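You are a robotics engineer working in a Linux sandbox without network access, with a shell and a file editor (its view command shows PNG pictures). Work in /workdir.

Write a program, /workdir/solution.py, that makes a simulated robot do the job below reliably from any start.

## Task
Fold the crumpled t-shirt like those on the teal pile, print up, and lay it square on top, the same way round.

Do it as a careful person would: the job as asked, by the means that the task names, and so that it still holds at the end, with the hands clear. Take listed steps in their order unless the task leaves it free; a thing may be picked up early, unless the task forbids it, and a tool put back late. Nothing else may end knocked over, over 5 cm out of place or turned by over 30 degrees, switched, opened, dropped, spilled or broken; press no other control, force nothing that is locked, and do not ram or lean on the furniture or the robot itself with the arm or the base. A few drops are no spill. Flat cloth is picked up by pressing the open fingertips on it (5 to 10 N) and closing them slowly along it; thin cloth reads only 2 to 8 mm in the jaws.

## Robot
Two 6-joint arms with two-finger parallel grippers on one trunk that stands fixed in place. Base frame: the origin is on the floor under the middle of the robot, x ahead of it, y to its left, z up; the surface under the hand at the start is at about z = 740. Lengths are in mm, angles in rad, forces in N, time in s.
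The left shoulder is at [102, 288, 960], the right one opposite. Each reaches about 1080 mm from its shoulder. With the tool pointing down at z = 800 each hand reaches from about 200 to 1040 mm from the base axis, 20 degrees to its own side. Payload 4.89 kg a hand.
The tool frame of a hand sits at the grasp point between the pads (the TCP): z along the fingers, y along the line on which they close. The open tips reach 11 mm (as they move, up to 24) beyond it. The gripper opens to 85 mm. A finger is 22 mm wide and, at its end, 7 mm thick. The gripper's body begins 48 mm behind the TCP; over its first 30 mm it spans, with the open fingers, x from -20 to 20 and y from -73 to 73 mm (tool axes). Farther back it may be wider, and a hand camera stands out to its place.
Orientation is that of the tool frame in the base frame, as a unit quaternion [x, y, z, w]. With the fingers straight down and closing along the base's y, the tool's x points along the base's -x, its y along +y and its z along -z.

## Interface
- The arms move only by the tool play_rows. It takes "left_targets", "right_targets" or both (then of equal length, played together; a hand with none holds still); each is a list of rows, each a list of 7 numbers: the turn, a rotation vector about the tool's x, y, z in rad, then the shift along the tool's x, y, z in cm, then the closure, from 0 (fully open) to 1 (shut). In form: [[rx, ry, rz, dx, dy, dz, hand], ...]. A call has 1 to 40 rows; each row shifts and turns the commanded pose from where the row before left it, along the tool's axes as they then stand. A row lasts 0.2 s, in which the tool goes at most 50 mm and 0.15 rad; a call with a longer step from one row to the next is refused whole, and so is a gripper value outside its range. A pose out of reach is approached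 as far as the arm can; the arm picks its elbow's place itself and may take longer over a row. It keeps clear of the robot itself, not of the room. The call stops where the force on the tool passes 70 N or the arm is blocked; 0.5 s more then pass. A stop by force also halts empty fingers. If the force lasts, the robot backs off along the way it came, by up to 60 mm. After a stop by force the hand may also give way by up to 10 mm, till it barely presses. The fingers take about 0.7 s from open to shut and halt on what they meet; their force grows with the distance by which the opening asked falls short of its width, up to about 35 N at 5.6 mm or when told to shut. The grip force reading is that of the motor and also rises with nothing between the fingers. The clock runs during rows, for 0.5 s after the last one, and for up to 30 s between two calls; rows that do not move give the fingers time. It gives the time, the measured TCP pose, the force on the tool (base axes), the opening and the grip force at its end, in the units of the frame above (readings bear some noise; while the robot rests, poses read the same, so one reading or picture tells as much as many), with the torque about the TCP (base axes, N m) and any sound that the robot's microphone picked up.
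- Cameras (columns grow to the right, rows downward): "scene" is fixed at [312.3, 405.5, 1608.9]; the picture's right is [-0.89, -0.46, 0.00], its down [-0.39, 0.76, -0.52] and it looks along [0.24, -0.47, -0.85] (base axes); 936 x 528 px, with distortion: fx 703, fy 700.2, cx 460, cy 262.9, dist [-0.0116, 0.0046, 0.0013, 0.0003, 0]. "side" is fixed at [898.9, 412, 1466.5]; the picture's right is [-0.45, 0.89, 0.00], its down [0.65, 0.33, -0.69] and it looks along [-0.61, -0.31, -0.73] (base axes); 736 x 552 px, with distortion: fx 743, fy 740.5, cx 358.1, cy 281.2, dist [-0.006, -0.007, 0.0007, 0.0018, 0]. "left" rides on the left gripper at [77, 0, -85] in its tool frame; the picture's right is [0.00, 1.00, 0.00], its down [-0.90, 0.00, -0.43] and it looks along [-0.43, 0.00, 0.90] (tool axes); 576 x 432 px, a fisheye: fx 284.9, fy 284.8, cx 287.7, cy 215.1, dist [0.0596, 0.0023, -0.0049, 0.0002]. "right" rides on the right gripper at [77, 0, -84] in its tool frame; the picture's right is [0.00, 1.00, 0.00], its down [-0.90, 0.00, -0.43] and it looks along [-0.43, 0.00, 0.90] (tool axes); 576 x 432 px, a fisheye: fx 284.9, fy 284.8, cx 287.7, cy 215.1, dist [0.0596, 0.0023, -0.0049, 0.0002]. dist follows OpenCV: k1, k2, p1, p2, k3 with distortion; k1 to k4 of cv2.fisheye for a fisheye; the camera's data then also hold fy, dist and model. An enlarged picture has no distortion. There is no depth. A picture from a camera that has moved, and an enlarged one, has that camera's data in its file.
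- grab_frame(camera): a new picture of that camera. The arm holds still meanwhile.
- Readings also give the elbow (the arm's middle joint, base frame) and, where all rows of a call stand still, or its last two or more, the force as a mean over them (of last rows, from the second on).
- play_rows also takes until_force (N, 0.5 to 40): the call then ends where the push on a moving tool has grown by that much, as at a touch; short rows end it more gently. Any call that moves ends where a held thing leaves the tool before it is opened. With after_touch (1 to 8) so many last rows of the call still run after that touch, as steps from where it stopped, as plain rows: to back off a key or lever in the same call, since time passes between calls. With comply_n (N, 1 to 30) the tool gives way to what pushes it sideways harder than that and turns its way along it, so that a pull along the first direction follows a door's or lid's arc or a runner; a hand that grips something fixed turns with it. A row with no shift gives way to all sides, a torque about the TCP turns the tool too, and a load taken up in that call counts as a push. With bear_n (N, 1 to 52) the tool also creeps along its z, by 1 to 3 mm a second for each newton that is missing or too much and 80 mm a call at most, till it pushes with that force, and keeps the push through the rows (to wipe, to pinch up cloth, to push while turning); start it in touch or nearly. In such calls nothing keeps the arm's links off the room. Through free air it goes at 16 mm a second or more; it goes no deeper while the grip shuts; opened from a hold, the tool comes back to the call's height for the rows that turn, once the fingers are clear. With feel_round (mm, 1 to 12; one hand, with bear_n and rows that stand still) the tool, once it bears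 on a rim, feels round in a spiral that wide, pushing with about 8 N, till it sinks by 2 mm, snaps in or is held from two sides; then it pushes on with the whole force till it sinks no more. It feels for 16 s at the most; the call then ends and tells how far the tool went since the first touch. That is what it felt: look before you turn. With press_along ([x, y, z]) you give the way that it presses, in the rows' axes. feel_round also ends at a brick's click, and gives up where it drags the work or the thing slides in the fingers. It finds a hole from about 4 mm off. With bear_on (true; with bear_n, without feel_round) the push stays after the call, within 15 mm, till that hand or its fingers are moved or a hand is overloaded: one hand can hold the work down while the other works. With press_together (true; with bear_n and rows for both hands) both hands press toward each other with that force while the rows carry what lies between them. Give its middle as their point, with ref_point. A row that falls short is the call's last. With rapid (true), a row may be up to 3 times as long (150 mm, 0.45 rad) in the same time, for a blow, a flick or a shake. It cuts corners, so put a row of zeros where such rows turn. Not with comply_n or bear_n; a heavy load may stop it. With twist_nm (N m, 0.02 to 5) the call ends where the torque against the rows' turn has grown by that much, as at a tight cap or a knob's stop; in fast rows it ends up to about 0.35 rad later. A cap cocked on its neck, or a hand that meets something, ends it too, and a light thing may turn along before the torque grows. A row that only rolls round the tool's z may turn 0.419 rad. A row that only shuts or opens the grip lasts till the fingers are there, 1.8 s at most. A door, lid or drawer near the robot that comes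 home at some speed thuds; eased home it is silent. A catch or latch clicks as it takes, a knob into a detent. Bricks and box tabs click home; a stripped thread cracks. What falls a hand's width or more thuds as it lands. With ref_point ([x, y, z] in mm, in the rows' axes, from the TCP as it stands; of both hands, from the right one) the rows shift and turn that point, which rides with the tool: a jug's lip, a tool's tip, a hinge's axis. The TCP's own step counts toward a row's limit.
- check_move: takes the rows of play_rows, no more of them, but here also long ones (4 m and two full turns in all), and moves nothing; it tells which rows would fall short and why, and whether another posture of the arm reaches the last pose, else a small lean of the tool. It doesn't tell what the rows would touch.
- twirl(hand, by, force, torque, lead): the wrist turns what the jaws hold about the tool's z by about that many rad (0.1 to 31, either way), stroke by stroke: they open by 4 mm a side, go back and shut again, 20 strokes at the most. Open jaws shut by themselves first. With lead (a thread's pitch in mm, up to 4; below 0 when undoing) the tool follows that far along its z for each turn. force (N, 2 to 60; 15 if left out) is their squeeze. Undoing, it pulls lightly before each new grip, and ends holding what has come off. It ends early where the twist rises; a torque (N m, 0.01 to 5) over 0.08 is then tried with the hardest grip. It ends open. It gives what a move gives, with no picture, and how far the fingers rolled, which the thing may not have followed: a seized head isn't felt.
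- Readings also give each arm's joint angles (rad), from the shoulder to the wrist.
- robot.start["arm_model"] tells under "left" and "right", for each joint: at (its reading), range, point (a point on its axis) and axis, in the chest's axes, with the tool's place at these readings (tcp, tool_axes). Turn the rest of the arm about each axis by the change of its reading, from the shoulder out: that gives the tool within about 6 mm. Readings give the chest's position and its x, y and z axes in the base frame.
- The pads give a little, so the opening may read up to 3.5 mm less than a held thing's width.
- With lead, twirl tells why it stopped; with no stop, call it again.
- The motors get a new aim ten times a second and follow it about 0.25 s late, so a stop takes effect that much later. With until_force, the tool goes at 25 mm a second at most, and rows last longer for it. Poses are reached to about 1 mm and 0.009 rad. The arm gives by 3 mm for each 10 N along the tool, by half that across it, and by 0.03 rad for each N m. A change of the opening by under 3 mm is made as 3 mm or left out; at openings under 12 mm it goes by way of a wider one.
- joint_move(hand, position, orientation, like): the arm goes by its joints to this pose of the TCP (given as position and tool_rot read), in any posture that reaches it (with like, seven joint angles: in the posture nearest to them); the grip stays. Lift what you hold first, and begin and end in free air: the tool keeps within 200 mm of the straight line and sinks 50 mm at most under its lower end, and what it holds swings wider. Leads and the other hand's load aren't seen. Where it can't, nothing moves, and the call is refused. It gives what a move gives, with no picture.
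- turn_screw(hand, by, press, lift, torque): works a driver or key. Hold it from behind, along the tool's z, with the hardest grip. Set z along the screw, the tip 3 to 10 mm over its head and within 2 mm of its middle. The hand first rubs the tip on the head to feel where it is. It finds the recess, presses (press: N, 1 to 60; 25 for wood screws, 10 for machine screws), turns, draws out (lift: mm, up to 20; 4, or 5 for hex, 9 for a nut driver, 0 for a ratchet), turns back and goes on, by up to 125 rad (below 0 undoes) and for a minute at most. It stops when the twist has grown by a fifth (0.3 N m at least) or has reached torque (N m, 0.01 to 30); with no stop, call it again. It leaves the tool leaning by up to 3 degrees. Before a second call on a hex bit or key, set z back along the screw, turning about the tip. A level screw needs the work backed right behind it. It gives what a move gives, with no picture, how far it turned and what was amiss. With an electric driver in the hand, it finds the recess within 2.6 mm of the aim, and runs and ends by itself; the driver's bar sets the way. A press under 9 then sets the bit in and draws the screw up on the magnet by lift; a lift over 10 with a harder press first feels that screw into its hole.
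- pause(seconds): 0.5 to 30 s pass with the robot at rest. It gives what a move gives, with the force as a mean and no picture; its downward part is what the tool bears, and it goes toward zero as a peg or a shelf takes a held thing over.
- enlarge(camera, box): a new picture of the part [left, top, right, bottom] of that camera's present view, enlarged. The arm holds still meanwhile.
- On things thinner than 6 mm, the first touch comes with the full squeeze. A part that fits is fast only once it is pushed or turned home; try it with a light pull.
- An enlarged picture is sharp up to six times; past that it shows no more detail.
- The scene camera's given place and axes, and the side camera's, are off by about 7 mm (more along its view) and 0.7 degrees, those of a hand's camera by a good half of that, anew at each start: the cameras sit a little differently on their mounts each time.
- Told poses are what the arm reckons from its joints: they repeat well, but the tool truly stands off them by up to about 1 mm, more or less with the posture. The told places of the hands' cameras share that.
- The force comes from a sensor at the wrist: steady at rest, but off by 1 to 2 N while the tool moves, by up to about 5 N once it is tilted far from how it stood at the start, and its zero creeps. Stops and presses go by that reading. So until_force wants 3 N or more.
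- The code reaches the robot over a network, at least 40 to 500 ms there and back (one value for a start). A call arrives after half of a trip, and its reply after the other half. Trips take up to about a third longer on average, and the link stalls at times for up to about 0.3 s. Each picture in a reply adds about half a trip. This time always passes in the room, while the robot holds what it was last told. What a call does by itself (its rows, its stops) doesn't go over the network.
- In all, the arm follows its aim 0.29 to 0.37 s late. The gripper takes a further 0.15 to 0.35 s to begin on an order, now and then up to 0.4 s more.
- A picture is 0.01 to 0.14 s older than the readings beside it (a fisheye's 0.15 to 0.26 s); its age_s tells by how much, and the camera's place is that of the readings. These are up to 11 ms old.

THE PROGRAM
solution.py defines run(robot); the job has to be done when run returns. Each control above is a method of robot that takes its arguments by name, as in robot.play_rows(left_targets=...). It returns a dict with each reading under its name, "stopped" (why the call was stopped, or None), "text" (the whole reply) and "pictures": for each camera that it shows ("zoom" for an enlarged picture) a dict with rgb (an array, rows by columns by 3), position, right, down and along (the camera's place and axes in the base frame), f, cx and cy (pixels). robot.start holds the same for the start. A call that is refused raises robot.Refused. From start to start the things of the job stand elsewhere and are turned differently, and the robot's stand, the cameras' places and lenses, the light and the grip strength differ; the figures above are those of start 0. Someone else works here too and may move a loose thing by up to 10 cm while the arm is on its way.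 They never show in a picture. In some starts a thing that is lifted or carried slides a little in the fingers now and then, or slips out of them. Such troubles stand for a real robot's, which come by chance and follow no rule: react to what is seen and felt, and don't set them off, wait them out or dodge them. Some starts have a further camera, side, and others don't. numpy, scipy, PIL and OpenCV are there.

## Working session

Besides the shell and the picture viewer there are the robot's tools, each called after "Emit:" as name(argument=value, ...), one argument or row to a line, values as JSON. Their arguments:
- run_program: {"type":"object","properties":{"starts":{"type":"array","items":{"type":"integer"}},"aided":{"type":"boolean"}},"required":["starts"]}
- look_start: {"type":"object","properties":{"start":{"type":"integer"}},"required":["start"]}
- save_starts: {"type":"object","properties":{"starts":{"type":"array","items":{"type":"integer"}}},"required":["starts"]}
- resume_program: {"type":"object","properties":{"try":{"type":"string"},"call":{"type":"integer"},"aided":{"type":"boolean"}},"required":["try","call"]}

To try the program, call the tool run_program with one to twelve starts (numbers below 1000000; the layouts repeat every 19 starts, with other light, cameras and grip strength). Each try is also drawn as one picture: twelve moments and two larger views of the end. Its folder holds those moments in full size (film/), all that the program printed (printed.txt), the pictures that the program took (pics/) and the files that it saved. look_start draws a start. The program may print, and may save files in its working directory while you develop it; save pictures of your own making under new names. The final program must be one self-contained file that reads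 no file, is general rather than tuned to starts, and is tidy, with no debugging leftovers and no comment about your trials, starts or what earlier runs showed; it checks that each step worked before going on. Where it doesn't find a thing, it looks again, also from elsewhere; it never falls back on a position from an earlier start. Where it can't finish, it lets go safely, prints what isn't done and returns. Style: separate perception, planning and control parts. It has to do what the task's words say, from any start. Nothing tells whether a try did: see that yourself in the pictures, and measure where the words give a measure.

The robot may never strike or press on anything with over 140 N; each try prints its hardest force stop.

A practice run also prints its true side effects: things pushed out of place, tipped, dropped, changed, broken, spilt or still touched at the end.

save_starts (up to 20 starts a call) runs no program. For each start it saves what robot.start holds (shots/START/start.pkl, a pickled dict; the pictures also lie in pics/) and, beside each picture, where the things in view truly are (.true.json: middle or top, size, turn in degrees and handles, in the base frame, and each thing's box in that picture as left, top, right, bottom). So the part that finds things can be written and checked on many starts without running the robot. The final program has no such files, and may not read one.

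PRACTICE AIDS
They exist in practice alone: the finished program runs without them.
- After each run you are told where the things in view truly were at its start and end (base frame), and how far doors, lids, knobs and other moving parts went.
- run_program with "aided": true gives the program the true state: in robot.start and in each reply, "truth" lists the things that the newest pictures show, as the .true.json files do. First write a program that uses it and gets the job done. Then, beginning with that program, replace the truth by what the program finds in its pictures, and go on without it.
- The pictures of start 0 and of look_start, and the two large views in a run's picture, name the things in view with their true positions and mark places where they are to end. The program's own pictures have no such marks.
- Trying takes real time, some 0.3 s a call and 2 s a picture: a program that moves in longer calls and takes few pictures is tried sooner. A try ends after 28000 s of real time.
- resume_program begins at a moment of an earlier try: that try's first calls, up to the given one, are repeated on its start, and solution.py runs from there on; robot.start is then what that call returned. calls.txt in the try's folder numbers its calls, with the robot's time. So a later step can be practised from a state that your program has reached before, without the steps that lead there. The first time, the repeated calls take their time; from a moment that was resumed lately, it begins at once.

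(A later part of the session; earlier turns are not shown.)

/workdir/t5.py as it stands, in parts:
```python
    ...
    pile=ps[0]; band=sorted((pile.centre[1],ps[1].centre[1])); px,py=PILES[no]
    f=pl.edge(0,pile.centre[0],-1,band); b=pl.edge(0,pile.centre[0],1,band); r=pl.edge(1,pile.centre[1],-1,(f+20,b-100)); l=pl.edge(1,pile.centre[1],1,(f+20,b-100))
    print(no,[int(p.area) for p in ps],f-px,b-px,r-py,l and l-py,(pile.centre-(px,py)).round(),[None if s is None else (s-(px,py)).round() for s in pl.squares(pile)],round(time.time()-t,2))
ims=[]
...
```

```bash
cd /workdir; cat sim/mock.py; cat loc.py; cat sim/cloth.py; cat devlib.py; cat vz.py
```

```text
"""Offline stand-in for the robot: rough cloth, kinematics and pictures."""
import sys, os, math, pickle, json, numpy as np, cv2
sys.path[:0]=['/workdir','/workdir/sim']
from cloth import *
from kin import *
from devlib import project, start as real_start
H=('left','right'); TZ=740.
PILES={0:(502,-374),1:(652,-624),2:(502,-324),3:(452,-324),4:(652,-524),5:(452,-374),6:(652,-424),7:(752,-524),8:(702,-474),9:(452,-524),10:(652,-524),11:(602,-574),12:(452,-624),13:(552,-574),14:(552,-924),15:(452,-574),16:(702,-674),17:(502,-324),18:(502,-574)}
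def tipz(gap): return 11+13*(1-(min(gap,85)/85)**2.4)
def slerp(R0,R1,t):
    w=rotvec(R0.T@R1); a=np.linalg.norm(w); return R0 if a<1e-9 else R0@turn(w/a,a*t)
def box_mesh(lo,hi,h=9):
    V=[];T=[]
    for ax in range(3):
        a,b=(ax+1)%3,(ax+2)%3; na,nb=[int((hi[k]-lo[k])/h)+2 for k in (a,b)]
        for c in (lo[ax],hi[ax]):
            g=np.zeros((na,nb,3)); g[...,ax]=c; g[...,a]=np.linspace(lo[a],hi[a],na)[:,None]; g[...,b]=np.linspace(lo[b],hi[b],nb)
            T.append(quads(na,nb)+sum(len(v) for v in V)); V.append(g.reshape(-1,3))
    return np.vstack(V),np.vstack(T)
def quads(na,nb):
    i=np.arange(na*nb).reshape(na,nb); a,b,c,d=i[:-1,:-1].ravel(),i[1:,:-1].ravel(),i[1:,1:].ravel(),i[:-1,1:].ravel()
    return np.vstack([np.c_[a,b,c],np.c_[a,c,d]])
def tube(a,b,r):
    d=b-a; L=np.linalg.norm(d); d=d/L; u=np.cross(d,[.3,.5,.81]); u/=np.linalg.norm(u); v=np.cross(d,u)
    t=np.r_[-r*.7,np.linspace(-r*.5,L+r*.5,int(L/40)+2),L+r*.7]; rr=np.r_[0,np.full(len(t)-2,r),0]; an=np.linspace(0,2*np.pi,11)
    g=a+t[:,None,None]*d+rr[:,None,None]*(np.cos(an)[:,None]*u+np.sin(an)[:,None]*v); return g.reshape(-1,3),quads(len(t),11)
def seg_dist(a,b,c,d):
    t=np.linspace(0,1,9)[:,None]; P=a+(b-a)*t; e=d-c; u=np.clip((P-c)@e/(e@e),0,1)[:,None]; return np.linalg.norm(P-c-u*e,axis=1).min()
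TEAL=np.array([42,98,108.])
def front_tex(x,y):
    """x across (viewer's right), y below the top"""
    c=np.tile(TEAL,(len(x),1)); sq=(y>163)&(y<227)
    for x0,col in ((-70,(205,175,30)),(0,(205,208,205)),(70,(200,95,35))): c[sq&(abs(x-x0)<32)&~((abs(x-x0)<5)&(abs(y-195)<18))]=col
    c[(y>243)&(y<272)&(abs(x)<102)&(np.sin(x*.35+y*.2)>-.2)]=(190,200,200)
    r=np.hypot(x/95,y/100); c[(abs(r-1)<.03)|(abs(r-.8)<.02)]*=.8
    return c
class Refused(Exception): pass
class Robot:
    Refused=Refused
    def __init__(s,no,seed=0,out=None,state=None,crumple='tip',slip=0.):
        s.rng=np.random.default_rng(no*1000+seed); st=real_start(no%19); s.real=st; s.out=out; s.slip=slip
        s.pile=np.array(PILES[no%19],float); s.e=s.pile[0]-255; s.yr=s.pile[1]-268; s.yl=s.yr+1456
        s.arm={h:UR(st,h) for h in H}; s.cmd={h:(np.array(st[h+'_position']),Rot.from_quat(st[h+'_tool_rot']).as_matrix()) for h in H}
        s.at=dict(s.cmd); s.gap={h:85. for h in H}; s.want={h:85. for h in H}; s.held={h:None for h in H}; s.t=0; s.calls=0; s.calm=0; s.events=[]; s.film=[]; s.active=0
        s.mount={h:(s.rng.normal(0,2,3),Rot.from_rotvec(s.rng.normal(0,.004,3)).as_matrix()) for h in H}
        s.tint=s.rng.uniform(.6,1.05)*s.rng.uniform(.94,1.06,3)
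        c=s.c=Cloth(); px,py=s.pile; s.top=779
        c.boxes([((s.e,s.yr-50,700),(s.e+850,s.yl,TZ),c.mut),((px-186,py-143,700),(px+186,py+143,s.top),.6),((s.e+800,-3e3,0),(3e3,3e3,3e3),.2),((-3e3,-3e3,0),(3e3,s.yr,3e3),.2),((-200,-560,700),(150,560,797),.3),((-3e3,-3e3,-50),(3e3,3e3,0),.5)])
        if state is not None: c.P[:,:3]=state-c.O
        else:
            t=[t for f in ('left','right') for t in json.load(open(f'/workdir/shots/{no%19}/pics/000_{f}.true.json'))['things']][0]
            f=f'/workdir/sim/heaps/{seed%24}.npy'
            X=np.load(f)@turn(Z,s.rng.uniform(0,6.28)).T; X[:,:2]+=np.array(t['centre'][:2])-X[:,:2].mean(0); X[:,0]+=max(0,s.e+20-X[:,0].min()); c.P[:,:3]=X-c.O
        s.calm=100; s.start=s.reading(); s.start['arm_model']=st['arm_model']; s.start['pictures']={h:s.picture(h) for h in H}
    def links(s,h,pose=None):
        p,R=pose or s.at[h]; q=s.arm[h].solve(p,R)[0]; P=s.arm[h].num.fk(q)[2]; W=p-242*R[:,2]; lat=P[1]-P[0]
        return [(P[0],P[1],62),(P[1],P[2]+lat*.95,55),(P[2]+lat*.95,P[2],60),(P[2],P[3],45),(P[3],P[4],45),(P[4],W,45),(W,p-75*R[:,2],42),(p+R@[40,0,-110],p+R@[85,0,-100],14)]
    def tick(s,goal,T):
        c=s.c; n=max(1,round(T/.02)); frm=dict(s.cmd)
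        for k in range(1,n+1):
            touch=False
            for h in H:
                p,R=s.at[h]
                if h in goal:
                    gp=frm[h][0]+(goal[h][0]-frm[h][0])*k/n; gR=slerp(frm[h][1],goal[h][1],k/n)
                else: gp,gR=s.cmd[h]
                p=p+(gp-p)*.18; R=slerp(R,gR,.18); s.at[h]=(p,R)
                g0=s.gap[h]; hd=s.held[h]; lo=0 if hd is None else hd['gap']
                s.gap[h]=g=float(np.clip(max(s.want[h],lo),g0-2.4,g0+2.4))
                if hd is not None and (s.want[h]>hd['g0'] or g>g0 and g>lo+6): s.drop(h); hd=None
                if hd is None and g<g0-.01 and p[2]<1900:
                    l=(c.X-p)@R; m=(abs(l[:,0])<14+c.h*.2)&(abs(l[:,1])<g0/2+3+c.h*.2)&(l[:,2]<tipz(g0)+4+11*abs(R[2,0]))&(l[:,2]>-22)&(c.W>0)
                    if m.sum()>=2 and g0>14:
                        i=np.nonzero(m)[0]; hd=s.held[h]=dict(i=i,l=l[i],g0=g0,gap=min(3+.45*len(i),12)); c.W[i]=0; c.U[i,3]=1
                if hd is not None:
                    if s.slip and p[2]>850 and s.rng.random()<s.slip*.02: s.drop(h); s.events.append(f'slip {h} {s.t:.0f}'); s.lost=h; continue
                    l=hd['l'].copy(); f=min(1,g/hd['g0']); half=hd['g0']/2+4
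                    l[:,2]-=.75*math.sqrt(1-f*f)*np.maximum(half-abs(l[:,1]),0); l[:,1]*=f
                    c.V[hd['i'],:3]=(p+l@R.T-c.X[hd['i']])/.02; touch=True
            if touch: s.calm=0
            if s.calm<25:
                for _ in range(4): c.frame()
                s.active+=.02; s.quiet=getattr(s,'quiet',0)+1 if not touch else 0
                s.calm=s.calm+1 if np.percentile(np.abs(c.V).max(1),98)<25 or s.quiet>120 and c.X[:,2].max()<950 else 0
            s.t+=.02
        for h in goal: s.cmd[h]=goal[h]
    def taut(s):
        a,b=(s.c.uv[s.held[h]['i']] for h in H); return np.linalg.norm(a[:,None]-b,axis=2).min()-10
    def drop(s,h): i=s.held[h]['i']; s.c.W[i]=1; s.c.U[i,3]=0; s.held[h]=None; s.calm=0
    def floor(s,p):
        z=s.top if abs(p[0]-s.pile[0])<190 and abs(p[1]-s.pile[1])<147 else TZ if p[0]>s.e-5 else 0
        X=s.c.X; m=(np.hypot(*(X[:,:2]-p[:2]).T)<30)&(X[:,2]<z+60)&(s.c.W>0)
        return z+min(m.sum()*.35,25)
    def low(s,h,p,R): return p[2]-tipz(s.gap[h])*abs(R[2,2])-11*abs(R[2,0])-(s.gap[h]/2+7)*abs(R[2,1])
    def reading(s,stopped=None,extra='',force=None):
        r=dict(stopped=stopped,text=extra,pictures={},clock=round(s.t,1))
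        for h in H:
            p,R=s.at[h]; r[h+'_position']=p.round(1).tolist(); r[h+'_tool_rot']=Rot.from_matrix(R).as_quat().round(3).tolist()
            f=s.rng.normal(0,.3,3)+[0,0,(force or {}).get(h,0)]
            o=H[1-H.index(h)]
            if s.held[h] and s.held[o]:
                d=s.at[o][0]-p; L=np.linalg.norm(s.c.uv[s.held[h]['i']][:,None]-s.c.uv[s.held[o]['i']],axis=2).min()+25; f+=d/np.linalg.norm(d)*max(0,np.linalg.norm(d)-L)*.15
            r[h+'_contact_force']=f.round(1).tolist(); r[h+'_mean force']=f.round(2).tolist(); r[h+'_finger_gap']=round(s.gap[h],1); r[h+'_grip_force']=30. if s.want[h]<1 else 0.
            q=s.arm[h].solve(p,R)[0]; r[h+'_joint angles']=np.insert(q,2,0).tolist()
        r['chest position']=[0,0,960]; r['chest axes']=np.eye(3).tolist(); r['truth']=s.truth(); return r
    def truth(s):
        c=s.c; X=c.X; f=lambda *u:X[np.argmin(np.linalg.norm(c.uv-u,axis=1))].round().tolist(); hx=HALF[1][0]; sx,sy=max(HALF)
        im=np.zeros((700,800),'u1')
        for t in np.round((X[:,:2]+[0,1200])/3).astype('i4')[c.T]: cv2.fillConvexPoly(im,t,1)
        return [dict(name='teal t-shirt',centre=X.mean(0).round().tolist(),corners=[X[np.argmin(X[:,2])].tolist()],own_corners=[f(-hx,0),f(hx,0),f(sx,sy),f(-sx,sy)],neck=f(*HALF[-1]),lies_open=round(im.sum()*9/cv2.contourArea(outline().astype('f4')),2)),dict(name='folded teal t-shirt',centre=[*s.pile,769])]
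    def play_rows(s,left_targets=None,right_targets=None,rapid=False,bear_n=None,until_force=None):
        rows={h:r for h,r in zip(H,(left_targets,right_targets)) if r is not None}; s.calls+=1; s.lost=None
        n=len(next(iter(rows.values()))); lim=3 if rapid else 1; json.dumps(rows)
        if not 1<=n<=40 or any(len(r)!=n for r in rows.values()): raise Refused('row count')
        for r in rows.values():
            r=np.array(r)
            if np.linalg.norm(r[:,3:6],axis=1).max()>5*lim or np.linalg.norm(r[:,:3],axis=1).max()>.15*lim or r[:,6].min()<0 or r[:,6].max()>1: raise Refused('step too long')
        stopped=None; extra=''; force={}; s.tick({},.1)
        for k in range(n):
            goal={}; T=.2
            for h,r in rows.items():
                p,R=s.cmd[h]; r=np.array(r[k]); p1=p+R@r[3:6]*10; R1=R@Rot.from_rotvec(r[:3]).as_matrix()
                q0=s.arm[h].solve(p,R)[0]; q1=s.arm[h].solve(p1,R1)[0]
                if not s.arm[h].ok(p1,R1,816) or abs(q1-q0).max()>1.5: extra=f'{h} hand out of reach, approached as far as the arm can: row {k+1} {q1.round(2)}'; break
                T=max(T,abs(q1-q0).max()/1.3); still=abs(r[:6]).max()<1e-3
                s.want[h]=85*(1-r[6])
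                if still: T=max(T,abs(s.gap[h]-max(s.want[h],5))/120+.25*(abs(s.gap[h]-s.want[h])>13))
                if until_force: T=max(T,np.linalg.norm(p1-p)/25)
                deep=s.floor(p1)-s.low(h,p1,R1)
                if bear_n:
                    if s.held[h] is None and deep>-60: p1=p1+R1[:,2]*-deep/abs(R1[2,2]); T=max(T,-deep/16)
                    force[h]=bear_n
                elif deep>0 and s.held[h] is None:
                    force[h]=deep*3.3
                    if until_force and deep>1: p1=p1+[0,0,deep-1]; stopped='touch'; force[h]=until_force
                    elif s.low(h,p1,R1)<TZ-15: p1=p1+[0,0,deep]; stopped='the force on the tool passed its limit'; s.events.append(f'FORCE {h} {s.t:.0f}')
                goal[h]=(p1,R1)
            if extra: s.events.append(extra); break
            if until_force and len(goal)==2 and s.held['left'] and s.held['right']:
                span=np.linalg.norm(goal['left'][0]-goal['right'][0]); was=np.linalg.norm(s.cmd['left'][0]-s.cmd['right'][0]); most=s.taut()+until_force/.15
                if span>most:
                    f=np.clip((most-was)/(span-was+1e-6),0,1); goal={h:(s.cmd[h][0]+(g[0]-s.cmd[h][0])*f,g[1]) for h,g in goal.items()}; stopped='touch'; T*=max(f,.1)
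            L={h:s.links(h,goal.get(h,s.cmd[h])) for h in H}
            if min(seg_dist(a,b,c,d)-r-q for a,b,r in L['left'][1:] for c,d,q in L['right'][1:])<15: stopped='the arm was blocked (arm near the other arm)'; s.events.append(f'ARMS {s.t:.0f}'); break
            for h in goal:
                for j,(a,b,r) in enumerate(L[h]):
                    for x in (a,b):
                        if x[0]+r>s.e+800 or x[1]-r<s.yr or (x[2]-r<TZ and x[0]>s.e) or (j>2 and x[0]-r<150 and x[2]-r<800): stopped='the arm was blocked'; s.events.append(f'WALL {h} link {j} {x.round()} {s.t:.0f}')
            if stopped and stopped!='touch': break
            s.tick(goal,T)
            if s.lost: stopped='the held thing left the tool'
            if stopped: break
        s.tick({},.5); s.snap(); return s.reading(stopped,extra,force)
    def snap(s): s.film.append((s.calls,s.t,s.c.X.astype('f4'),{h:s.at[h][0] for h in H}))
    def pause(s,seconds): s.calls+=1; s.tick({},seconds); return s.reading()
    def camera(s,h,true=False):
        p,R=s.at[h]; d={k:v for k,v in s.real['pictures'][h].items() if k!='rgb'}; dp,dR=s.mount[h] if true else (np.zeros(3),np.eye(3))
        d.update(position=p+R@([77,0,-85]+dp),right=R@dR@[0,1,0],down=R@dR@[-.903,0,-.43],along=R@dR@[-.43,0,.903]); return d
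    def picture(s,h,box=None):
        cam=s.camera(h,True); told=s.camera(h); w,ht=576,432
        def rays(u,v):
            x,y=(u-cam['cx'])/cam['f'],(v-cam['cy'])/cam['fy']; r=np.hypot(x,y)+1e-9; th=r.copy(); k=cam['dist']
            for _ in range(4): th=r/(1+k[0]*th**2+k[1]*th**4+k[2]*th**6)
            return np.stack([x/r*np.sin(th),y/r*np.sin(th),np.cos(th)],-1)
        if box is None:
            if not hasattr(s,'_rays'): s._rays=rays(*np.meshgrid(np.arange(w)*1.,np.arange(ht)*1.))
            D=s._rays
        else:
            D=rays(np.array([box[0],box[2],box[0],box[2]])*1.,np.array([box[1],box[1],box[3],box[3]])*1.); D=D[:,:2]/D[:,2:]; lo,hi=D.min(0),D.max(0); f=576/(hi-lo).max(); m=(lo+hi)/2; ht=576
            for d in (cam,told): d.update(f=f,cx=288-m[0]*f,cy=288-m[1]*f); [d.pop(k) for k in ('fy','dist','model')]
            u,v=np.meshgrid(np.arange(w),np.arange(ht)); D=np.stack([(u-cam['cx'])/f,(v-cam['cy'])/f,u*0+1.],-1); D/=np.linalg.norm(D,axis=2)[...,None]
        told['rgb']=s.render(cam,D,h); return told
    def render(s,cam,D,own=None):
        ht,w=D.shape[:2]; D=(D.reshape(-1,3)@np.array([cam['right'],cam['down'],cam['along']])).astype('f4'); o=cam['position'].astype('f4'); Zb=np.full(w*ht,1e4,'f4'); col=np.full((w*ht,3),90,'f4')
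        def plane(ax,val,inside,colour):
            t=(val-o[ax])/(D[:,ax]+1e-9); i=np.nonzero((t>0)&(t<Zb))[0]; P=o+D[i]*t[i,None]; m=inside(P[:,0],P[:,1],P[:,2]); i=i[m]; Zb[i]=t[i]; col[i]=colour(P[m]) if callable(colour) else colour
        px,py=s.pile; yes=lambda x,y,z:x<1e9
        plane(2,TZ,lambda x,y,z:(x>s.e)&(y<s.yl),(222,222,218)); plane(0,s.e+800,yes,lambda P:np.where(abs(P[:,2:]-TZ-3)<6,120,175)); plane(1,s.yr,yes,lambda P:np.where(abs(P[:,2:]-TZ-3)<6,120,160))
        plane(2,TZ-10,lambda x,y,z:(x>s.e+240)&(y>s.yl+15)&(y<s.yl+900),(165,195,155)); plane(2,797,lambda x,y,z:(x<150)&(x>-200)&(abs(y)<560),30)
        for z,(dx,dy) in ((745,(17,5)),(752,(17,5)),(759,(17,5)),(765,(0,0)),(772,(0,0)),(779,(0,0))):
            plane(2,z,lambda x,y,z:(abs(y-py-dy)<143)&(x-px-dx>-186)&(x-px-dx<np.interp(abs(y-py-dy),[0,50,82,100,143],[168,172,186,172,160])),(lambda P:front_tex(py-P[:,1],px+186-P[:,0])) if z==779 else TEAL*.7)
        O=np.zeros((w*ht,4),'f4'); O2=O.copy(); I=np.full(w*ht,-1,'i4')
        def draw(V,T,A,A2):
            u,v=project(cam,V); I[:]=-1; raster(v4(np.c_[u,v,np.linalg.norm(V-o,axis=1)]),v4(A),v4(A2),np.ascontiguousarray(T,'i4'),len(T),Zb,O,O2,I,w,ht); return np.nonzero(I>=0)[0]
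        c=s.c; normals(c.P,c.N,c.n,c.T,len(c.T)); i=draw(c.X,c.T,c.uv,c.N[:,:3]); fr=I[i]%2==0
        col[i]=TEAL; col[i[fr]]=front_tex(O[i[fr],0],outline()[:,1].max()-O[i[fr],1]); col[i]*=(.62+.38*abs(O2[i,2:3]))
        for h in H:
            p,R=s.at[h]; g=s.gap[h]/2; tz=tipz(2*g); V=[];T=[];C=[]
            parts=[(box_mesh(*b),28) for b in (((-11,g,tz-38),(11,g+7,tz)),((-11,-g-7,tz-38),(11,-g,tz)),((-18,g,-60),(18,g+28,tz-38)),((-18,-g-28,-60),(18,-g,tz-38)),((-30,-37,-100),(30,37,-50)))]
            parts=[((m[0]@R.T+p,m[1]),k) for m,k in parts]+[(tube(*l),k) for l,k in zip(s.links(h)[:6 if h==own else 8],(70,170,(120,175,215),170,(120,175,215),70,35,30))]
            for (v,t),k in parts: T.append(t+sum(len(x) for x in V)); V.append(v); C.append(np.ones((len(v),3))*k)
            i=draw(np.vstack(V),np.vstack(T),np.vstack(C),np.vstack(C)); col[i]=O[i,:3]
        Z2=Zb.reshape(ht,w); ao=np.clip((Z2-cv2.GaussianBlur(np.minimum(Z2,2000),(0,0),3))/25,0,.3)*(Z2<2000)
        im=cv2.GaussianBlur(col.reshape(ht,w,3)*(1-ao[...,None]),(0,0),.7)*s.tint+s.rng.normal(0,2,(ht,w,1))
        return np.clip(im,0,255).astype('u1')
    def shot(s,name,pic):
        s.calls+=1; s.tick({},.1); r=s.reading(); r['pictures'][name]=pic
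        if s.out:
            cv2.imwrite(f'{s.out}/pics/{s.calls:03d}_{name}.png',pic['rgb'][:,:,::-1]); json.dump({k:(v.tolist() if hasattr(v,'tolist') else v) for k,v in pic.items() if k!='rgb'},open(f'{s.out}/pics/{s.calls:03d}_{name}.json','w'))
        return r
    def grab_frame(s,camera): return s.shot(camera,s.picture(camera if camera in H else 'left'))
    def enlarge(s,camera,box):
        if not(0<=box[0]<box[2]<=576 and 0<=box[1]<box[3]<=432): raise Refused('box')
        return s.shot('zoom',s.picture(camera,box))
    def plan_view(s,X,hands=None,text='',k=4.,side=False):
        c=s.c; w,ht=int(1560/k),int(1100/k); im=np.full((ht,w,3),90,'f4')
        px=lambda P:np.c_[(s.yl+50-P[:,1])/k,((s.e+830-P[:,0]) if not side else (1800-P[:,2]))/k]
        r=lambda a,b,col:cv2.rectangle(im,*[tuple(int(x) for x in q) for q in px(np.array([a,b],float))],col,-1)
        r((s.e,s.yr,700),(s.e+800,s.yl,740),(225,225,225)); r((*(s.pile-[186,143]),740),(*(s.pile+[186,143]),779),(140,170,175))
        Zb=np.full(w*ht,1e4,'f4'); O=np.zeros((w*ht,4),'f4'); O2=O.copy(); I=np.full(w*ht,-1,'i4'); N=c.N.copy(); normals(v4(X),N,c.n,c.T,len(c.T))
        raster(v4(np.c_[px(X),X[:,0] if side else -X[:,2]]),v4(np.c_[c.uv,X[:,2]]),N,c.T,len(c.T),Zb,O,O2,I,w,ht); i=np.nonzero(I>=0)[0]; fr=I[i]%2==0; f=im.reshape(-1,3)
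        f[i]=(70,90,150); f[i[fr]]=front_tex(O[i[fr],0],outline()[:,1].max()-O[i[fr],1])*1.2; f[i[abs(O[i,0])>HALF[1][0]]]+=(40,30,0); f[i[O[i,1]<22]]=(150,60,90); f[i]*=.5+.5*abs(O2[i,0 if side else 2][:,None])
        Z2=Zb.reshape(ht,w); im[(Z2-cv2.erode(Z2,np.ones((3,3)))>3.5)&(Z2<5e3)]*=.6
        im=np.ascontiguousarray(np.clip(im,0,255).astype('u1')[:,:,::-1])
        for h,p in (hands or {}).items(): cv2.circle(im,tuple(int(x) for x in px(p[None])[0]),3,(0,0,255) if h=='left' else (0,160,0),-1 if p[2]<800 else 1)
        cv2.putText(im,text,(3,ht-5),0,.42,(0,255,255),1); return im
def make_heaps():
    os.makedirs('/workdir/sim/heaps',exist_ok=True)
    for k in range(24):
        rng=np.random.default_rng(k); c=Cloth(); c.boxes([((-2e3,-2e3,600),(3e3,2e3,TZ),.5)]); c.P[:,:3]=np.c_[c.uv-[0,360],c.uv[:,0]*0]@Rot.random(random_state=k).as_matrix().T+[0,0,1400]
        i=rng.integers(c.n); c.W[i]=0; c.damp=4
        for f in range(400): c.frame()
        for f in range(2000):
            c.V[i,:3]=[150*math.cos(f*.02),150*math.sin(f*.02),-450]; c.frame()
            if c.P[i,2]<110: break
        c.W[i]=1
        for f in range(300): c.frame()
        X=c.X; X[:,:2]-=X[:,:2].mean(0); np.save(f'/workdir/sim/heaps/{k}.npy',X); print(k,np.ptp(X,axis=0).round(),end=' ')
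if __name__=='__main__': make_heaps()
"""python3 loc.py program.py tag start[:seed]... : run a program on the offline mock"""
import sys, os, time, runpy, traceback, pickle, shutil, numpy as np, cv2
os.environ['OMP_NUM_THREADS']='1'; cv2.setNumThreads(1)
sys.path[:0]=['/workdir','/workdir/sim']
import mock
from devlib import sheet
def one(a):
    prog,tag,spec=a; no,seed=(list(map(int,spec.split(':')))+[int(spec.split(':')[0])])[:2]
    d=f'/workdir/loc/{tag}_start{no}_{seed}'; shutil.rmtree(d,ignore_errors=True); os.makedirs(d+'/pics'); os.chdir(d); t=time.time()
    r=mock.Robot(no,seed,out=d if os.environ.get('PICS') else None,slip=float(os.environ.get('SLIP',0))); out=sys.stdout; sys.stdout=open('printed.txt','w',buffering=1); err=''
    try: runpy.run_path(prog)['run'](r)
    except Exception: traceback.print_exc(file=sys.stdout); err='CRASH '+' | '.join(traceback.format_exc().strip().split('\n')[-4:])[-300:]
    sys.stdout=out; r.tick({},1); r.snap(); F=[]; last=None
    for f in r.film:
        if last is None or np.abs(f[2]-last).max()>60 or f is r.film[-1]: F.append(f); last=f[2]
    cv2.imwrite('film.png',sheet([r.plan_view(X,hs,f'{n} {tt:.0f}s',6,side=X[:,2].max()>1150) for n,tt,X,hs in F],6)); cv2.imwrite('end.png',r.plan_view(r.c.X,None,f'{no}:{seed}',4))
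    pickle.dump(r.film,open('film.pkl','wb')); v=''
    if hasattr(mock,'verdict'): v=mock.verdict(r)
    print(f'{no}:{seed} real {time.time()-t:.0f} sim {r.t:.0f} active {r.active:.0f} open {r.truth()[0]["lies_open"]}',v,r.events[:3],err,flush=True); return d
if __name__=='__main__':
    from multiprocessing import Pool
    jobs=[(os.path.abspath(sys.argv[1]),sys.argv[2],s) for s in sys.argv[3:]]
    with Pool(2,maxtasksperchild=1) as p: ds=p.map(one,jobs,1)
    cv2.imwrite(f'/workdir/v/{sys.argv[2]}.png',sheet([cv2.imread(d+'/end.png') for d in ds],4))
import numpy as np, cv2
from scipy.spatial import Delaunay
from kernels import *
HALF=[(0,0),(238,0),(239,392),(280,372),(360,491),(201,605),(89,663),(77,678),(42,664),(0,659)]
def outline(half=None):
    h=np.array(half or HALF,float); return np.vstack([h[1:],(h[1:-1]*[-1,1])[::-1]])
def v4(a): a=np.asarray(a,'f4'); o=np.zeros((len(a),4),'f4'); o[:,:a.shape[1]]=a; return o
class Cloth:
    th=4.5; mu=.45; kb=0.003; drag=.0015; damp=1.0; visc=.02; dt=.001; mut=.5
    def __init__(s,h=19):
        poly=outline(); pts=[]
        for a,b in zip(poly,np.roll(poly,-1,0)):
            n=max(1,round(np.linalg.norm(b-a)/h)); pts+=[a+(b-a)*k/n for k in range(n)]
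        c=poly.astype('f4')
        for j,y in enumerate(np.arange(h*.866,760,h*.866)):
            for x in np.arange(-25,25)*h+(j%2)*h/2:
                if cv2.pointPolygonTest(c,(x,y),True)>h*.55: pts.append((x,y))
        uv=np.array(pts); T=Delaunay(uv).simplices
        T=np.array([t for t in T if cv2.pointPolygonTest(c,tuple(uv[t].mean(0)),True)>1])
        cr=lambda a,b:a[...,0]*b[...,1]-a[...,1]*b[...,0]
        fl=cr(uv[T[:,1]]-uv[T[:,0]],uv[T[:,2]]-uv[T[:,0]])<0; T[fl]=T[fl][:,::-1]
        ed={}
        for t in T:
            for k in range(3): ed.setdefault(tuple(sorted((t[k],t[(k+1)%3]))),[]).append(t[(k+2)%3])
        rng=np.random.default_rng(0); E=np.array(list(ed)); E=E[rng.permutation(len(E))]; B=np.array([[*e,*o] for e,o in ed.items() if len(o)==2]); B=B[rng.permutation(len(B))]
        K=np.array([np.linalg.svd(np.vstack([(uv[b]-uv[b].mean(0)).T,np.ones(4)]))[2][-1] for b in B])
        s.uv=uv; s.n=len(uv); s.T=np.ascontiguousarray(T,'i4'); s.E=np.ascontiguousarray(E,'i4'); s.B=np.ascontiguousarray(B,'i4'); s.K=v4(K)
        l=np.linalg.norm(uv[E[:,0]]-uv[E[:,1]],axis=1); s.L=v4(np.c_[l,l*0+1,l*0+.03]); s.U=v4(uv); s.h=h
        s.P=v4(uv); s.Q=s.P.copy(); s.V=s.P*0; s.N=s.P*0; s.W=np.ones(s.n,'f4')
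        s.head=np.zeros(32768,'i4'); s.nxt=np.zeros(s.n,'i4'); s.CP=np.zeros(80000,'i4'); s.BX=v4(np.zeros((0,3))); s.O=np.array([600,0,740.])
    def boxes(s,bx):
        r=8; s.BX=v4([q for lo,hi,mu in bx for q in (np.array(lo)-s.O+r-s.th/2,np.array(hi)-s.O-r+s.th/2,(r,mu,0))])
    @property
    def X(s): return s.P[:,:3]+s.O
    def frame(s,sub=5):
        normals(s.P,s.N,s.n,s.T,len(s.T)); v=np.abs(s.V).max()
        nc=pairs(s.P,s.U,s.W,s.n,s.T,len(s.T),s.head,s.nxt,s.CP,40000,s.th+1+min(v*sub*s.dt*1.5,9),(s.h*1.25)**2)
        step(s.P,s.Q,s.V,s.N,s.W,s.n,s.E,s.L,len(s.E),s.B,s.K,len(s.B),s.T,s.CP,nc,s.BX,len(s.BX)//3,sub,s.dt,s.th,s.mu,s.kb,s.drag,s.damp,s.visc)
        return nc
if __name__=='__main__':
    import time
    c=Cloth(); print(c.n); c.boxes([((-2000,-2000,600),(2000,2000,740),.5)])
    c.P[:,2]=1000; c.W[0]=0; t=time.time()
    for i in range(1000): nc=c.frame()
    print(time.time()-t,nc,c.X.min(0),c.X.max(0),np.abs(c.V).max())
    c.W[0]=1; t=time.time()
    for i in range(600): nc=c.frame()
    print(time.time()-t,nc,c.X.min(0),c.X.max(0),np.abs(c.V).max())
import pickle, numpy as np, cv2, json, glob, os
def load_pic(path):
    d=json.load(open(path.replace('.png','.json')))
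    d={k:(np.array(v,float) if isinstance(v,list) else v) for k,v in d.items()}
    d['rgb']=cv2.imread(path)[:,:,::-1].copy()
    return d
def start(i): return pickle.load(open(f'/workdir/shots/{i}/start.pkl','rb'))
def project(p,P):
    P=np.asarray(P,float)-p['position']
    x=P@p['right'];y=P@p['down'];z=P@p['along']
    k=p.get('dist'); fy=p.get('fy',p['f'])
    if p.get('model')=='fisheye':
        r=np.hypot(x,y); th=np.arctan2(r,z); t2=th*th
        d=th*(1+t2*(k[0]+t2*(k[1]+t2*(k[2]+t2*k[3]))))/np.maximum(r,1e-9)
        u,v=x*d,y*d; ok=th<1.25
    else:
        ok=z>1; z=np.maximum(z,1); u,v=x/z,y/z; r2=u*u+v*v; ok&=r2<1.2
        if k is not None:
            g=1+r2*(k[0]+r2*(k[1]+r2*k[4]))
            u,v=u*g+2*k[2]*u*v+k[3]*(r2+2*u*u), v*g+k[2]*(r2+2*v*v)+2*k[3]*u*v
    return np.where(ok,u*p['f']+p['cx'],-1e4),np.where(ok,v*fy+p['cy'],-1e4)
def ortho(p,z=740,xr=(150,1250),yr=(-1200,1000),s=2.0,grid=True):
    xs=np.arange(xr[1],xr[0],-s); ys=np.arange(yr[1],yr[0],-s)
    X,Y=np.meshgrid(xs,ys,indexing='ij')
    u,v=project(p,np.stack([X,Y,X*0+z],-1))
    im=cv2.remap(np.ascontiguousarray(p['rgb'][:,:,::-1]),u.astype('f4'),v.astype('f4'),cv2.INTER_LINEAR)
    if grid:
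        for x in range(int(np.ceil(xr[0]/100))*100,int(xr[1]),100):
            r=int((xr[1]-x)/s); cv2.putText(im,str(x),(0,r+4),0,0.35,(0,0,255),1)
            for y in range(int(np.ceil(yr[0]/100))*100,int(yr[1]),100):
                c=int((yr[1]-y)/s); cv2.circle(im,(c,r),1,(0,0,255),-1)
        for y in range(int(np.ceil(yr[0]/100))*100,int(yr[1]),100):
            c=int((yr[1]-y)/s); cv2.putText(im,str(y),(c-12,10),0,0.35,(0,0,255),1)
    return im
def sheet(ims,cols,w=None,labels=None):
    out=[]
    for i,im in enumerate(ims):
        if w: im=cv2.resize(im,(w,int(im.shape[0]*w/im.shape[1])),interpolation=cv2.INTER_AREA)
        im=np.ascontiguousarray(im).copy()
        if labels: cv2.putText(im,str(labels[i]),(4,16),0,0.5,(0,0,255),1)
        out.append(im)
    H=max(i.shape[0] for i in out);W=max(i.shape[1] for i in out)
    out=[cv2.copyMakeBorder(i,0,H-i.shape[0],0,W-i.shape[1],0) for i in out]
    while len(out)%cols: out.append(out[0]*0)
    return np.vstack([np.hstack(out[r:r+cols]) for r in range(0,len(out),cols)])
import sys,glob,pickle,cv2,numpy as np
from devlib import *
# vz.py out pattern... : sheet of pickled pictures with the true corners
def show(f):
    p,t=pickle.load(open(f,'rb')); im=np.ascontiguousarray(p['rgb'][:,:,::-1])
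    if t:
        u,v=project(p,np.array(t['own_corners']+[t['neck']]))
        for k,(a,b) in enumerate(zip(u,v)): cv2.circle(im,(int(a),int(b)),3,(0,0,255),1); cv2.putText(im,'0123n'[k],(int(a)+4,int(b)-4),0,.4,(0,0,255),1)
    return im
if __name__=='__main__':
    fs=[f for a in sys.argv[4:] for f in sorted(glob.glob(a))]
    cv2.imwrite('v/'+sys.argv[1]+'.png',sheet([show(f) for f in fs],int(sys.argv[2]),int(sys.argv[3]),[f[-24:-4] for f in fs]))
```

View /workdir/start0/pics/000_scene.png

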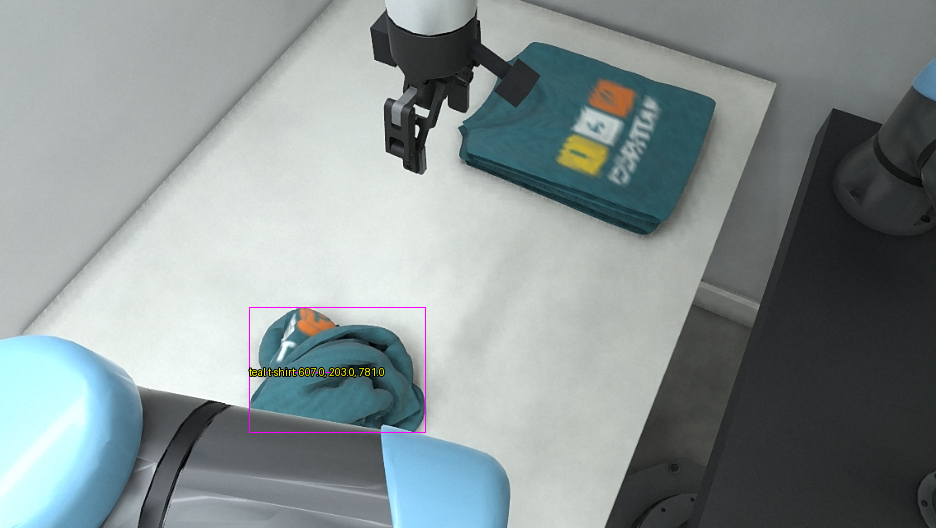

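```bash
cd /workdir; ls runs/005_start0 runs/005_start9 runs/004_start0 runs/004_start0/pics; cat runs/005_start0/log.txt | cut -c1-260
```

```text
runs/004_start0:
calls.txt
film
film.png
pics
printed.txt
solution.py

runs/004_start0/pics:
000_left.json
000_left.png
000_right.json
000_right.png
000_scene.json
000_scene.png
000_side.json
000_side.png
002_left.json
002_left.png
003_right.json
003_right.png
012_left.json
012_left.png
014_left.json
014_left.png
015_zoom.json
015_zoom.png

runs/005_start0:
calls.txt
film
film.png
log.txt
p002_look.pkl
p003_look.pkl
p012_look.pkl
p013_look.pkl
p014_look.pkl
p021_stretch.pkl
p026_look.pkl
p027_look.pkl
p028_look.pkl
p035_stretch.pkl
p040_look.pkl
p041_look.pkl
p042_look.pkl
pics
printed.txt
solution.py

runs/005_start9:
calls.txt
film
film.png
log.txt
p002_look.pkl
p003_look.pkl
p012_look.pkl
p013_look.pkl
p014_look.pkl
p021_stretch.pkl
p026_look.pkl
p027_look.pkl
p028_look.pkl
p035_stretch.pkl
p040_look.pkl
p041_look.pkl
p042_look.pkl
pics
printed.txt
solution.py
#1 look n3 real 3 clk 2.2  l[472, 356, 1381] F[0.0, 0.0, 0.1] gap 85.1 gf 0.0 r[473, -104, 1382] F[-0.5, 0.4, 0.2] gap 85.1 gf 0.1
#2 pic left  open 0.13 own [[494, 290, 742], [614, 220, 741], [500, 159, 743], [569, 300, 741]] neck [736.0, 146.0, 749.0] top 881.0
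#3 pic right  open 0.13 own [[494, 290, 742], [614, 220, 741], [500, 159, 743], [569, 300, 741]] neck [736.0, 146.0, 749.0] top 881.0
tip [486. 257.] [494. 290.]
#4 over n5 real 12 clk 4.3  l[505, 256, 792] F[0.0, 0.4, -0.3] gap 45.2 gf 0.0
#5 down n2 real 24 clk 5.4  l[505, 255, 769] F[-0.3, 0.5, 1.0] gap 45.2 gf 0.2
#6 pinch n3 real 55 clk 8.7  l[505, 255, 769] F[0.7, 0.8, 7.6] gap 4.4 gf 35.0
#7 lift n11 real 97 clk 12.6  l[553, -106, 1596] F[0.6, 0.3, -0.9] gap 4.0 gf 34.2 r[398, -501, 1301] F[0.1, 0.6, 0.2] gap 85.1 gf 0.0
#8 lay n14 real 131 clk 16.2  l[548, 690, 776] F[-0.1, -0.6, 1.2] gap 3.6 gf 34.9 r[400, -274, 1300] F[0.2, 0.5, 0.4] gap 85.1 gf 0.2
#9 open n1 real 141 clk 17.5  l[548, 691, 775] F[0.2, 0.1, 0.0] gap 45.2 gf 0.2
#10 off n2 real 147 clk 18.6  l[549, 690, 865] F[-0.1, 0.2, -0.6] gap 45.2 gf 0.1
#11 look n4 real 149 clk 20.4  l[473, 505, 1382] F[-0.3, 0.6, -0.2] gap 85.1 gf 0.0 r[473, 46, 1382] F[-0.2, 0.6, 0.1] gap 85.1 gf 0.0
#12 pic left  open 0.29 own [[588, 710, 742], [573, 406, 759], [507, 68, 741], [601, 274, 741]] neck [532.0, 42.0, 773.0] top 794.0
#13 pic right  open 0.29 own [[588, 710, 742], [573, 406, 759], [507, 68, 741], [601, 274, 741]] neck [532.0, 42.0, 773.0] top 794.0
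#14 pic left [86, 46, 376, 149] open 0.29 own [[588, 710, 742], [573, 406, 759], [507, 68, 741], [601, 274, 741]] neck [532.0, 42.0, 773.0] top 794.0
#15 over n5 real 160 clk 23.3  l[558, 675, 790] F[-0.1, 0.3, -0.9] gap 40.5 gf 0.0 r[532, 24, 792] F[0.0, 0.4, 0.6] gap 40.5 gf 0.1
#16 down n2 real 170 clk 24.4  l[560, 677, 769] F[0.1, 0.0, 0.3] gap 40.5 gf 0.2 r[531, 25, 768] F[0.1, 0.5, 2.0] gap 40.5 gf 0.3
#17 pinch n2 real 231 clk 30.3  l[561, 677, 768] F[-0.9, -0.9, 7.7] gap 5.1 gf 6.0 r[530, 26, 767] F[-0.7, -0.2, 7.1] gap 2.1 gf 34.3
#18 lift n6 real 261 clk 33.1  l[402, 546, 1348] F[0.1, -0.5, -0.7] gap 5.1 gf 4.6 r[403, -110, 1348] F[-0.1, 0.7, -0.7] gap 1.5 gf 35.0
#19 stretch n6 real 287 clk 35.9 stopped in row 3 (left hand): the force on the tool changed by as much as was asked; the commanded pose now lies on the row's line, as far along as the tool got l[402, 590, 1348] F[0.0, -2.7, -0.7] gap 5.1 gf 5.8 r[403, -153, 1
     ["stopped in row 3 (left hand): the force on the tool changed by as much as was asked; the commanded pose now lies on the row's line, as far along as the tool got"]
#20 stretch n2 real 297 clk 37.0  l[402, 589, 1348] F[0.1, -2.5, -1.0] gap 5.1 gf 6.1 r[403, -153, 1348] F[0.1, 2.7, -0.8] gap 1.5 gf 35.1
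span 741.7003033570904 [[-0.07, -2.5, -0.82], [-0.16, 2.76, -0.73]]
#21 pic scene  open 0.14 own [[424, 584, 1300], [411, 361, 963], [436, -121, 1147], [427, 237, 990]] neck [430.0, -60.0, 1228.0] top 1340.0
#22 lay n11 real 328 clk 40.2  l[839, 577, 780] F[-0.3, -0.9, 0.0] gap 5.1 gf 5.3 r[838, -142, 778] F[-0.7, 1.5, 0.6] gap 1.5 gf 34.6
#23 open n1 real 352 clk 43.2  l[838, 576, 780] F[0.1, 0.0, -0.5] gap 45.2 gf 0.0 r[836, -143, 778] F[-0.1, 0.5, -0.2] gap 44.8 gf 0.0
#24 off n2 real 363 clk 44.5  l[838, 576, 871] F[0.0, -0.3, 0.3] gap 45.2 gf 0.1 r[837, -142, 868] F[-0.2, 0.4, -0.3] gap 44.8 gf 0.1
#25 look n5 real 368 clk 47.2  l[474, 449, 1383] F[0.1, 0.2, -0.1] gap 85.1 gf 0.0 r[472, -11, 1380] F[0.1, 0.2, 0.2] gap 84.7 gf 0.0
#26 pic left  open 0.52 own [[849, 576, 741], [487, 356, 742], [715, -127, 744], [529, 233, 741]] neck [764.0, -62.0, 742.0] top 786.0
#27 pic right  open 0.52 own [[849, 576, 741], [487, 356, 742], [715, -127, 744], [529, 233, 741]] neck [764.0, -62.0, 742.0] top 786.0
#28 pic left [85, 58, 345, 218] open 0.52 own [[849, 576, 741], [487, 356, 742], [715, -127, 744], [529, 233, 741]] neck [764.0, -62.0, 742.0] top 786.0
#29 over n6 real 384 clk 50.8  l[837, 562, 792] F[-0.1, 0.3, -0.2] gap 40.1 gf 0.1 r[545, 234, 792] F[0.2, 0.6, -0.2] gap 40.5 gf 0.0
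#30 down n2 real 396 clk 51.9  l[838, 562, 765] F[-1.9, -0.2, 9.0] gap 40.5 gf 1.6 r[548, 235, 765] F[0.0, -1.1, 8.0] gap 41.2 gf 0.9
#31 pinch n2 real 433 clk 55.0  l[839, 562, 767] F[-0.1, 0.2, 13.0] gap 6.5 gf 21.2 r[548, 236, 767] F[1.9, 0.8, 11.0] gap 3.6 gf 34.8
#32 lift n8 real 468 clk 58.3  l[403, 432, 1505] F[0.1, -0.7, -1.1] gap 5.1 gf 35.0 r[409, 1, 1507] F[0.0, 0.9, -0.7] gap 3.2 gf 35.0
#33 stretch n5 real 489 clk 60.8 stopped in row 3 (left hand): the force on the tool changed by as much as was asked; the commanded pose now lies on the row's line, as far along as the tool got l[403, 468, 1504] F[-0.1, -2.8, -1.1] gap 5.1 gf 35.3 r[410, -33, 
     ["stopped in row 3 (left hand): the force on the tool changed by as much as was asked; the commanded pose now lies on the row's line, as far along as the tool got"]
#34 stretch n2 real 498 clk 61.9  l[403, 467, 1506] F[0.1, -2.8, -1.0] gap 5.1 gf 35.1 r[409, -33, 1507] F[0.1, 2.9, -0.8] gap 3.2 gf 34.6
span 500.6447542919031 [[0.17, -2.87, -1.02], [-0.21, 2.79, -1.05]]
#35 pic scene  open 0.13 own [[406, 468, 1479], [400, 66, 1343], [440, 0, 1048], [413, -22, 1483]] neck [418.0, -16.0, 1136.0] top 1502.0
#36 lay n15 real 578 clk 66.9  l[999, 443, 780] F[-0.5, -0.8, -0.1] gap 5.1 gf 34.6 r[1000, -6, 781] F[-0.2, 0.3, 0.4] gap 3.2 gf 34.3
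#37 open n1 real 596 clk 69.0  l[998, 443, 780] F[0.2, 0.2, -0.1] gap 45.2 gf 0.0 r[1000, -6, 781] F[0.2, 0.4, 0.4] gap 45.2 gf 0.0
#38 off n2 real 607 clk 71.0  l[998, 443, 870] F[0.2, -0.5, -0.6] gap 45.2 gf 0.1 r[1000, -6, 870] F[0.4, 0.4, 0.4] gap 45.2 gf 0.0
#39 look n6 real 609 clk 74.0  l[474, 451, 1381] F[-0.3, -0.4, -0.5] gap 85.1 gf 0.0 r[473, -15, 1382] F[-0.1, 0.5, 0.2] gap 85.1 gf 0.1
#40 pic left  open 0.39 own [[1005, 443, 746], [872, 65, 750], [654, 21, 749], [1010, 2, 754]] neck [699.0, -38.0, 742.0] top 782.0
#41 pic right  open 0.39 own [[1005, 443, 746], [872, 65, 750], [654, 21, 749], [1010, 2, 754]] neck [699.0, -38.0, 742.0] top 782.0
#42 pic left [99, 87, 303, 256] open 0.39 own [[1005, 443, 746], [872, 65, 750], [654, 21, 749], [1010, 2, 754]] neck [699.0, -38.0, 742.0] top 782.0
```

```bash
cd /workdir; export OMP_NUM_THREADS=1; sed -i 's/print(no,\[int(p.area) for p in ps\],f-px,b-px,r-py,l and l-py/print(no,[int(p.area) for p in ps],f and f-px,b and b-px,r and r-py,l and l-py/; s/(f+20,b-100)/(f+20,f+500)/g' t5.py; python3 t5.py
```

```text
0 [99711, 39798] -253.0 None -263.0 1159.0 [-10. -18.] [array([-20.,  32.]), None] 0.27
1 [96957, 35973] -256.0 None -256.0 1181.0 [-16. -16.] [None, None] 0.45
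10 [100836, 36549] -250.0 None -263.0 1180.0 [ -5. -16.] [array([-18.,  40.]), None] 0.23
14 [99333, 37809] -246.0 None -256.0 1181.0 [  0. -12.] [array([-12.,  40.]), None] 0.22
2 [98838, 38133] -247.0 None -250.0 1184.0 [-6. -6.] [array([-19.,  48.]), None] 0.22
3 [94761, 37503] -248.0 None -253.0 1184.0 [ -1. -13.] [None, None] 0.23
4 [100872, 38925] -253.0 None -245.0 1180.0 [-6. -8.] [array([-19.,  46.]), None] 0.23
5 [86013, 36846] -248.0 None -245.0 1180.0 [-3. -7.] [None, None] 0.23
6 [89343, 35442] -250.0 None -252.0 1188.0 [  1. -10.] [None, None] 0.23
7 [90630, 40041] -254.0 None -269.0 1168.0 [ -2. -22.] [None, None] 0.23
8 [96624, 37755] -255.0 None -265.0 1181.0 [ -6. -21.] [None, None] 0.22
9 [88947, 37071] -254.0 None -257.0 1183.0 [ -2. -16.] [None, None] 0.23
```

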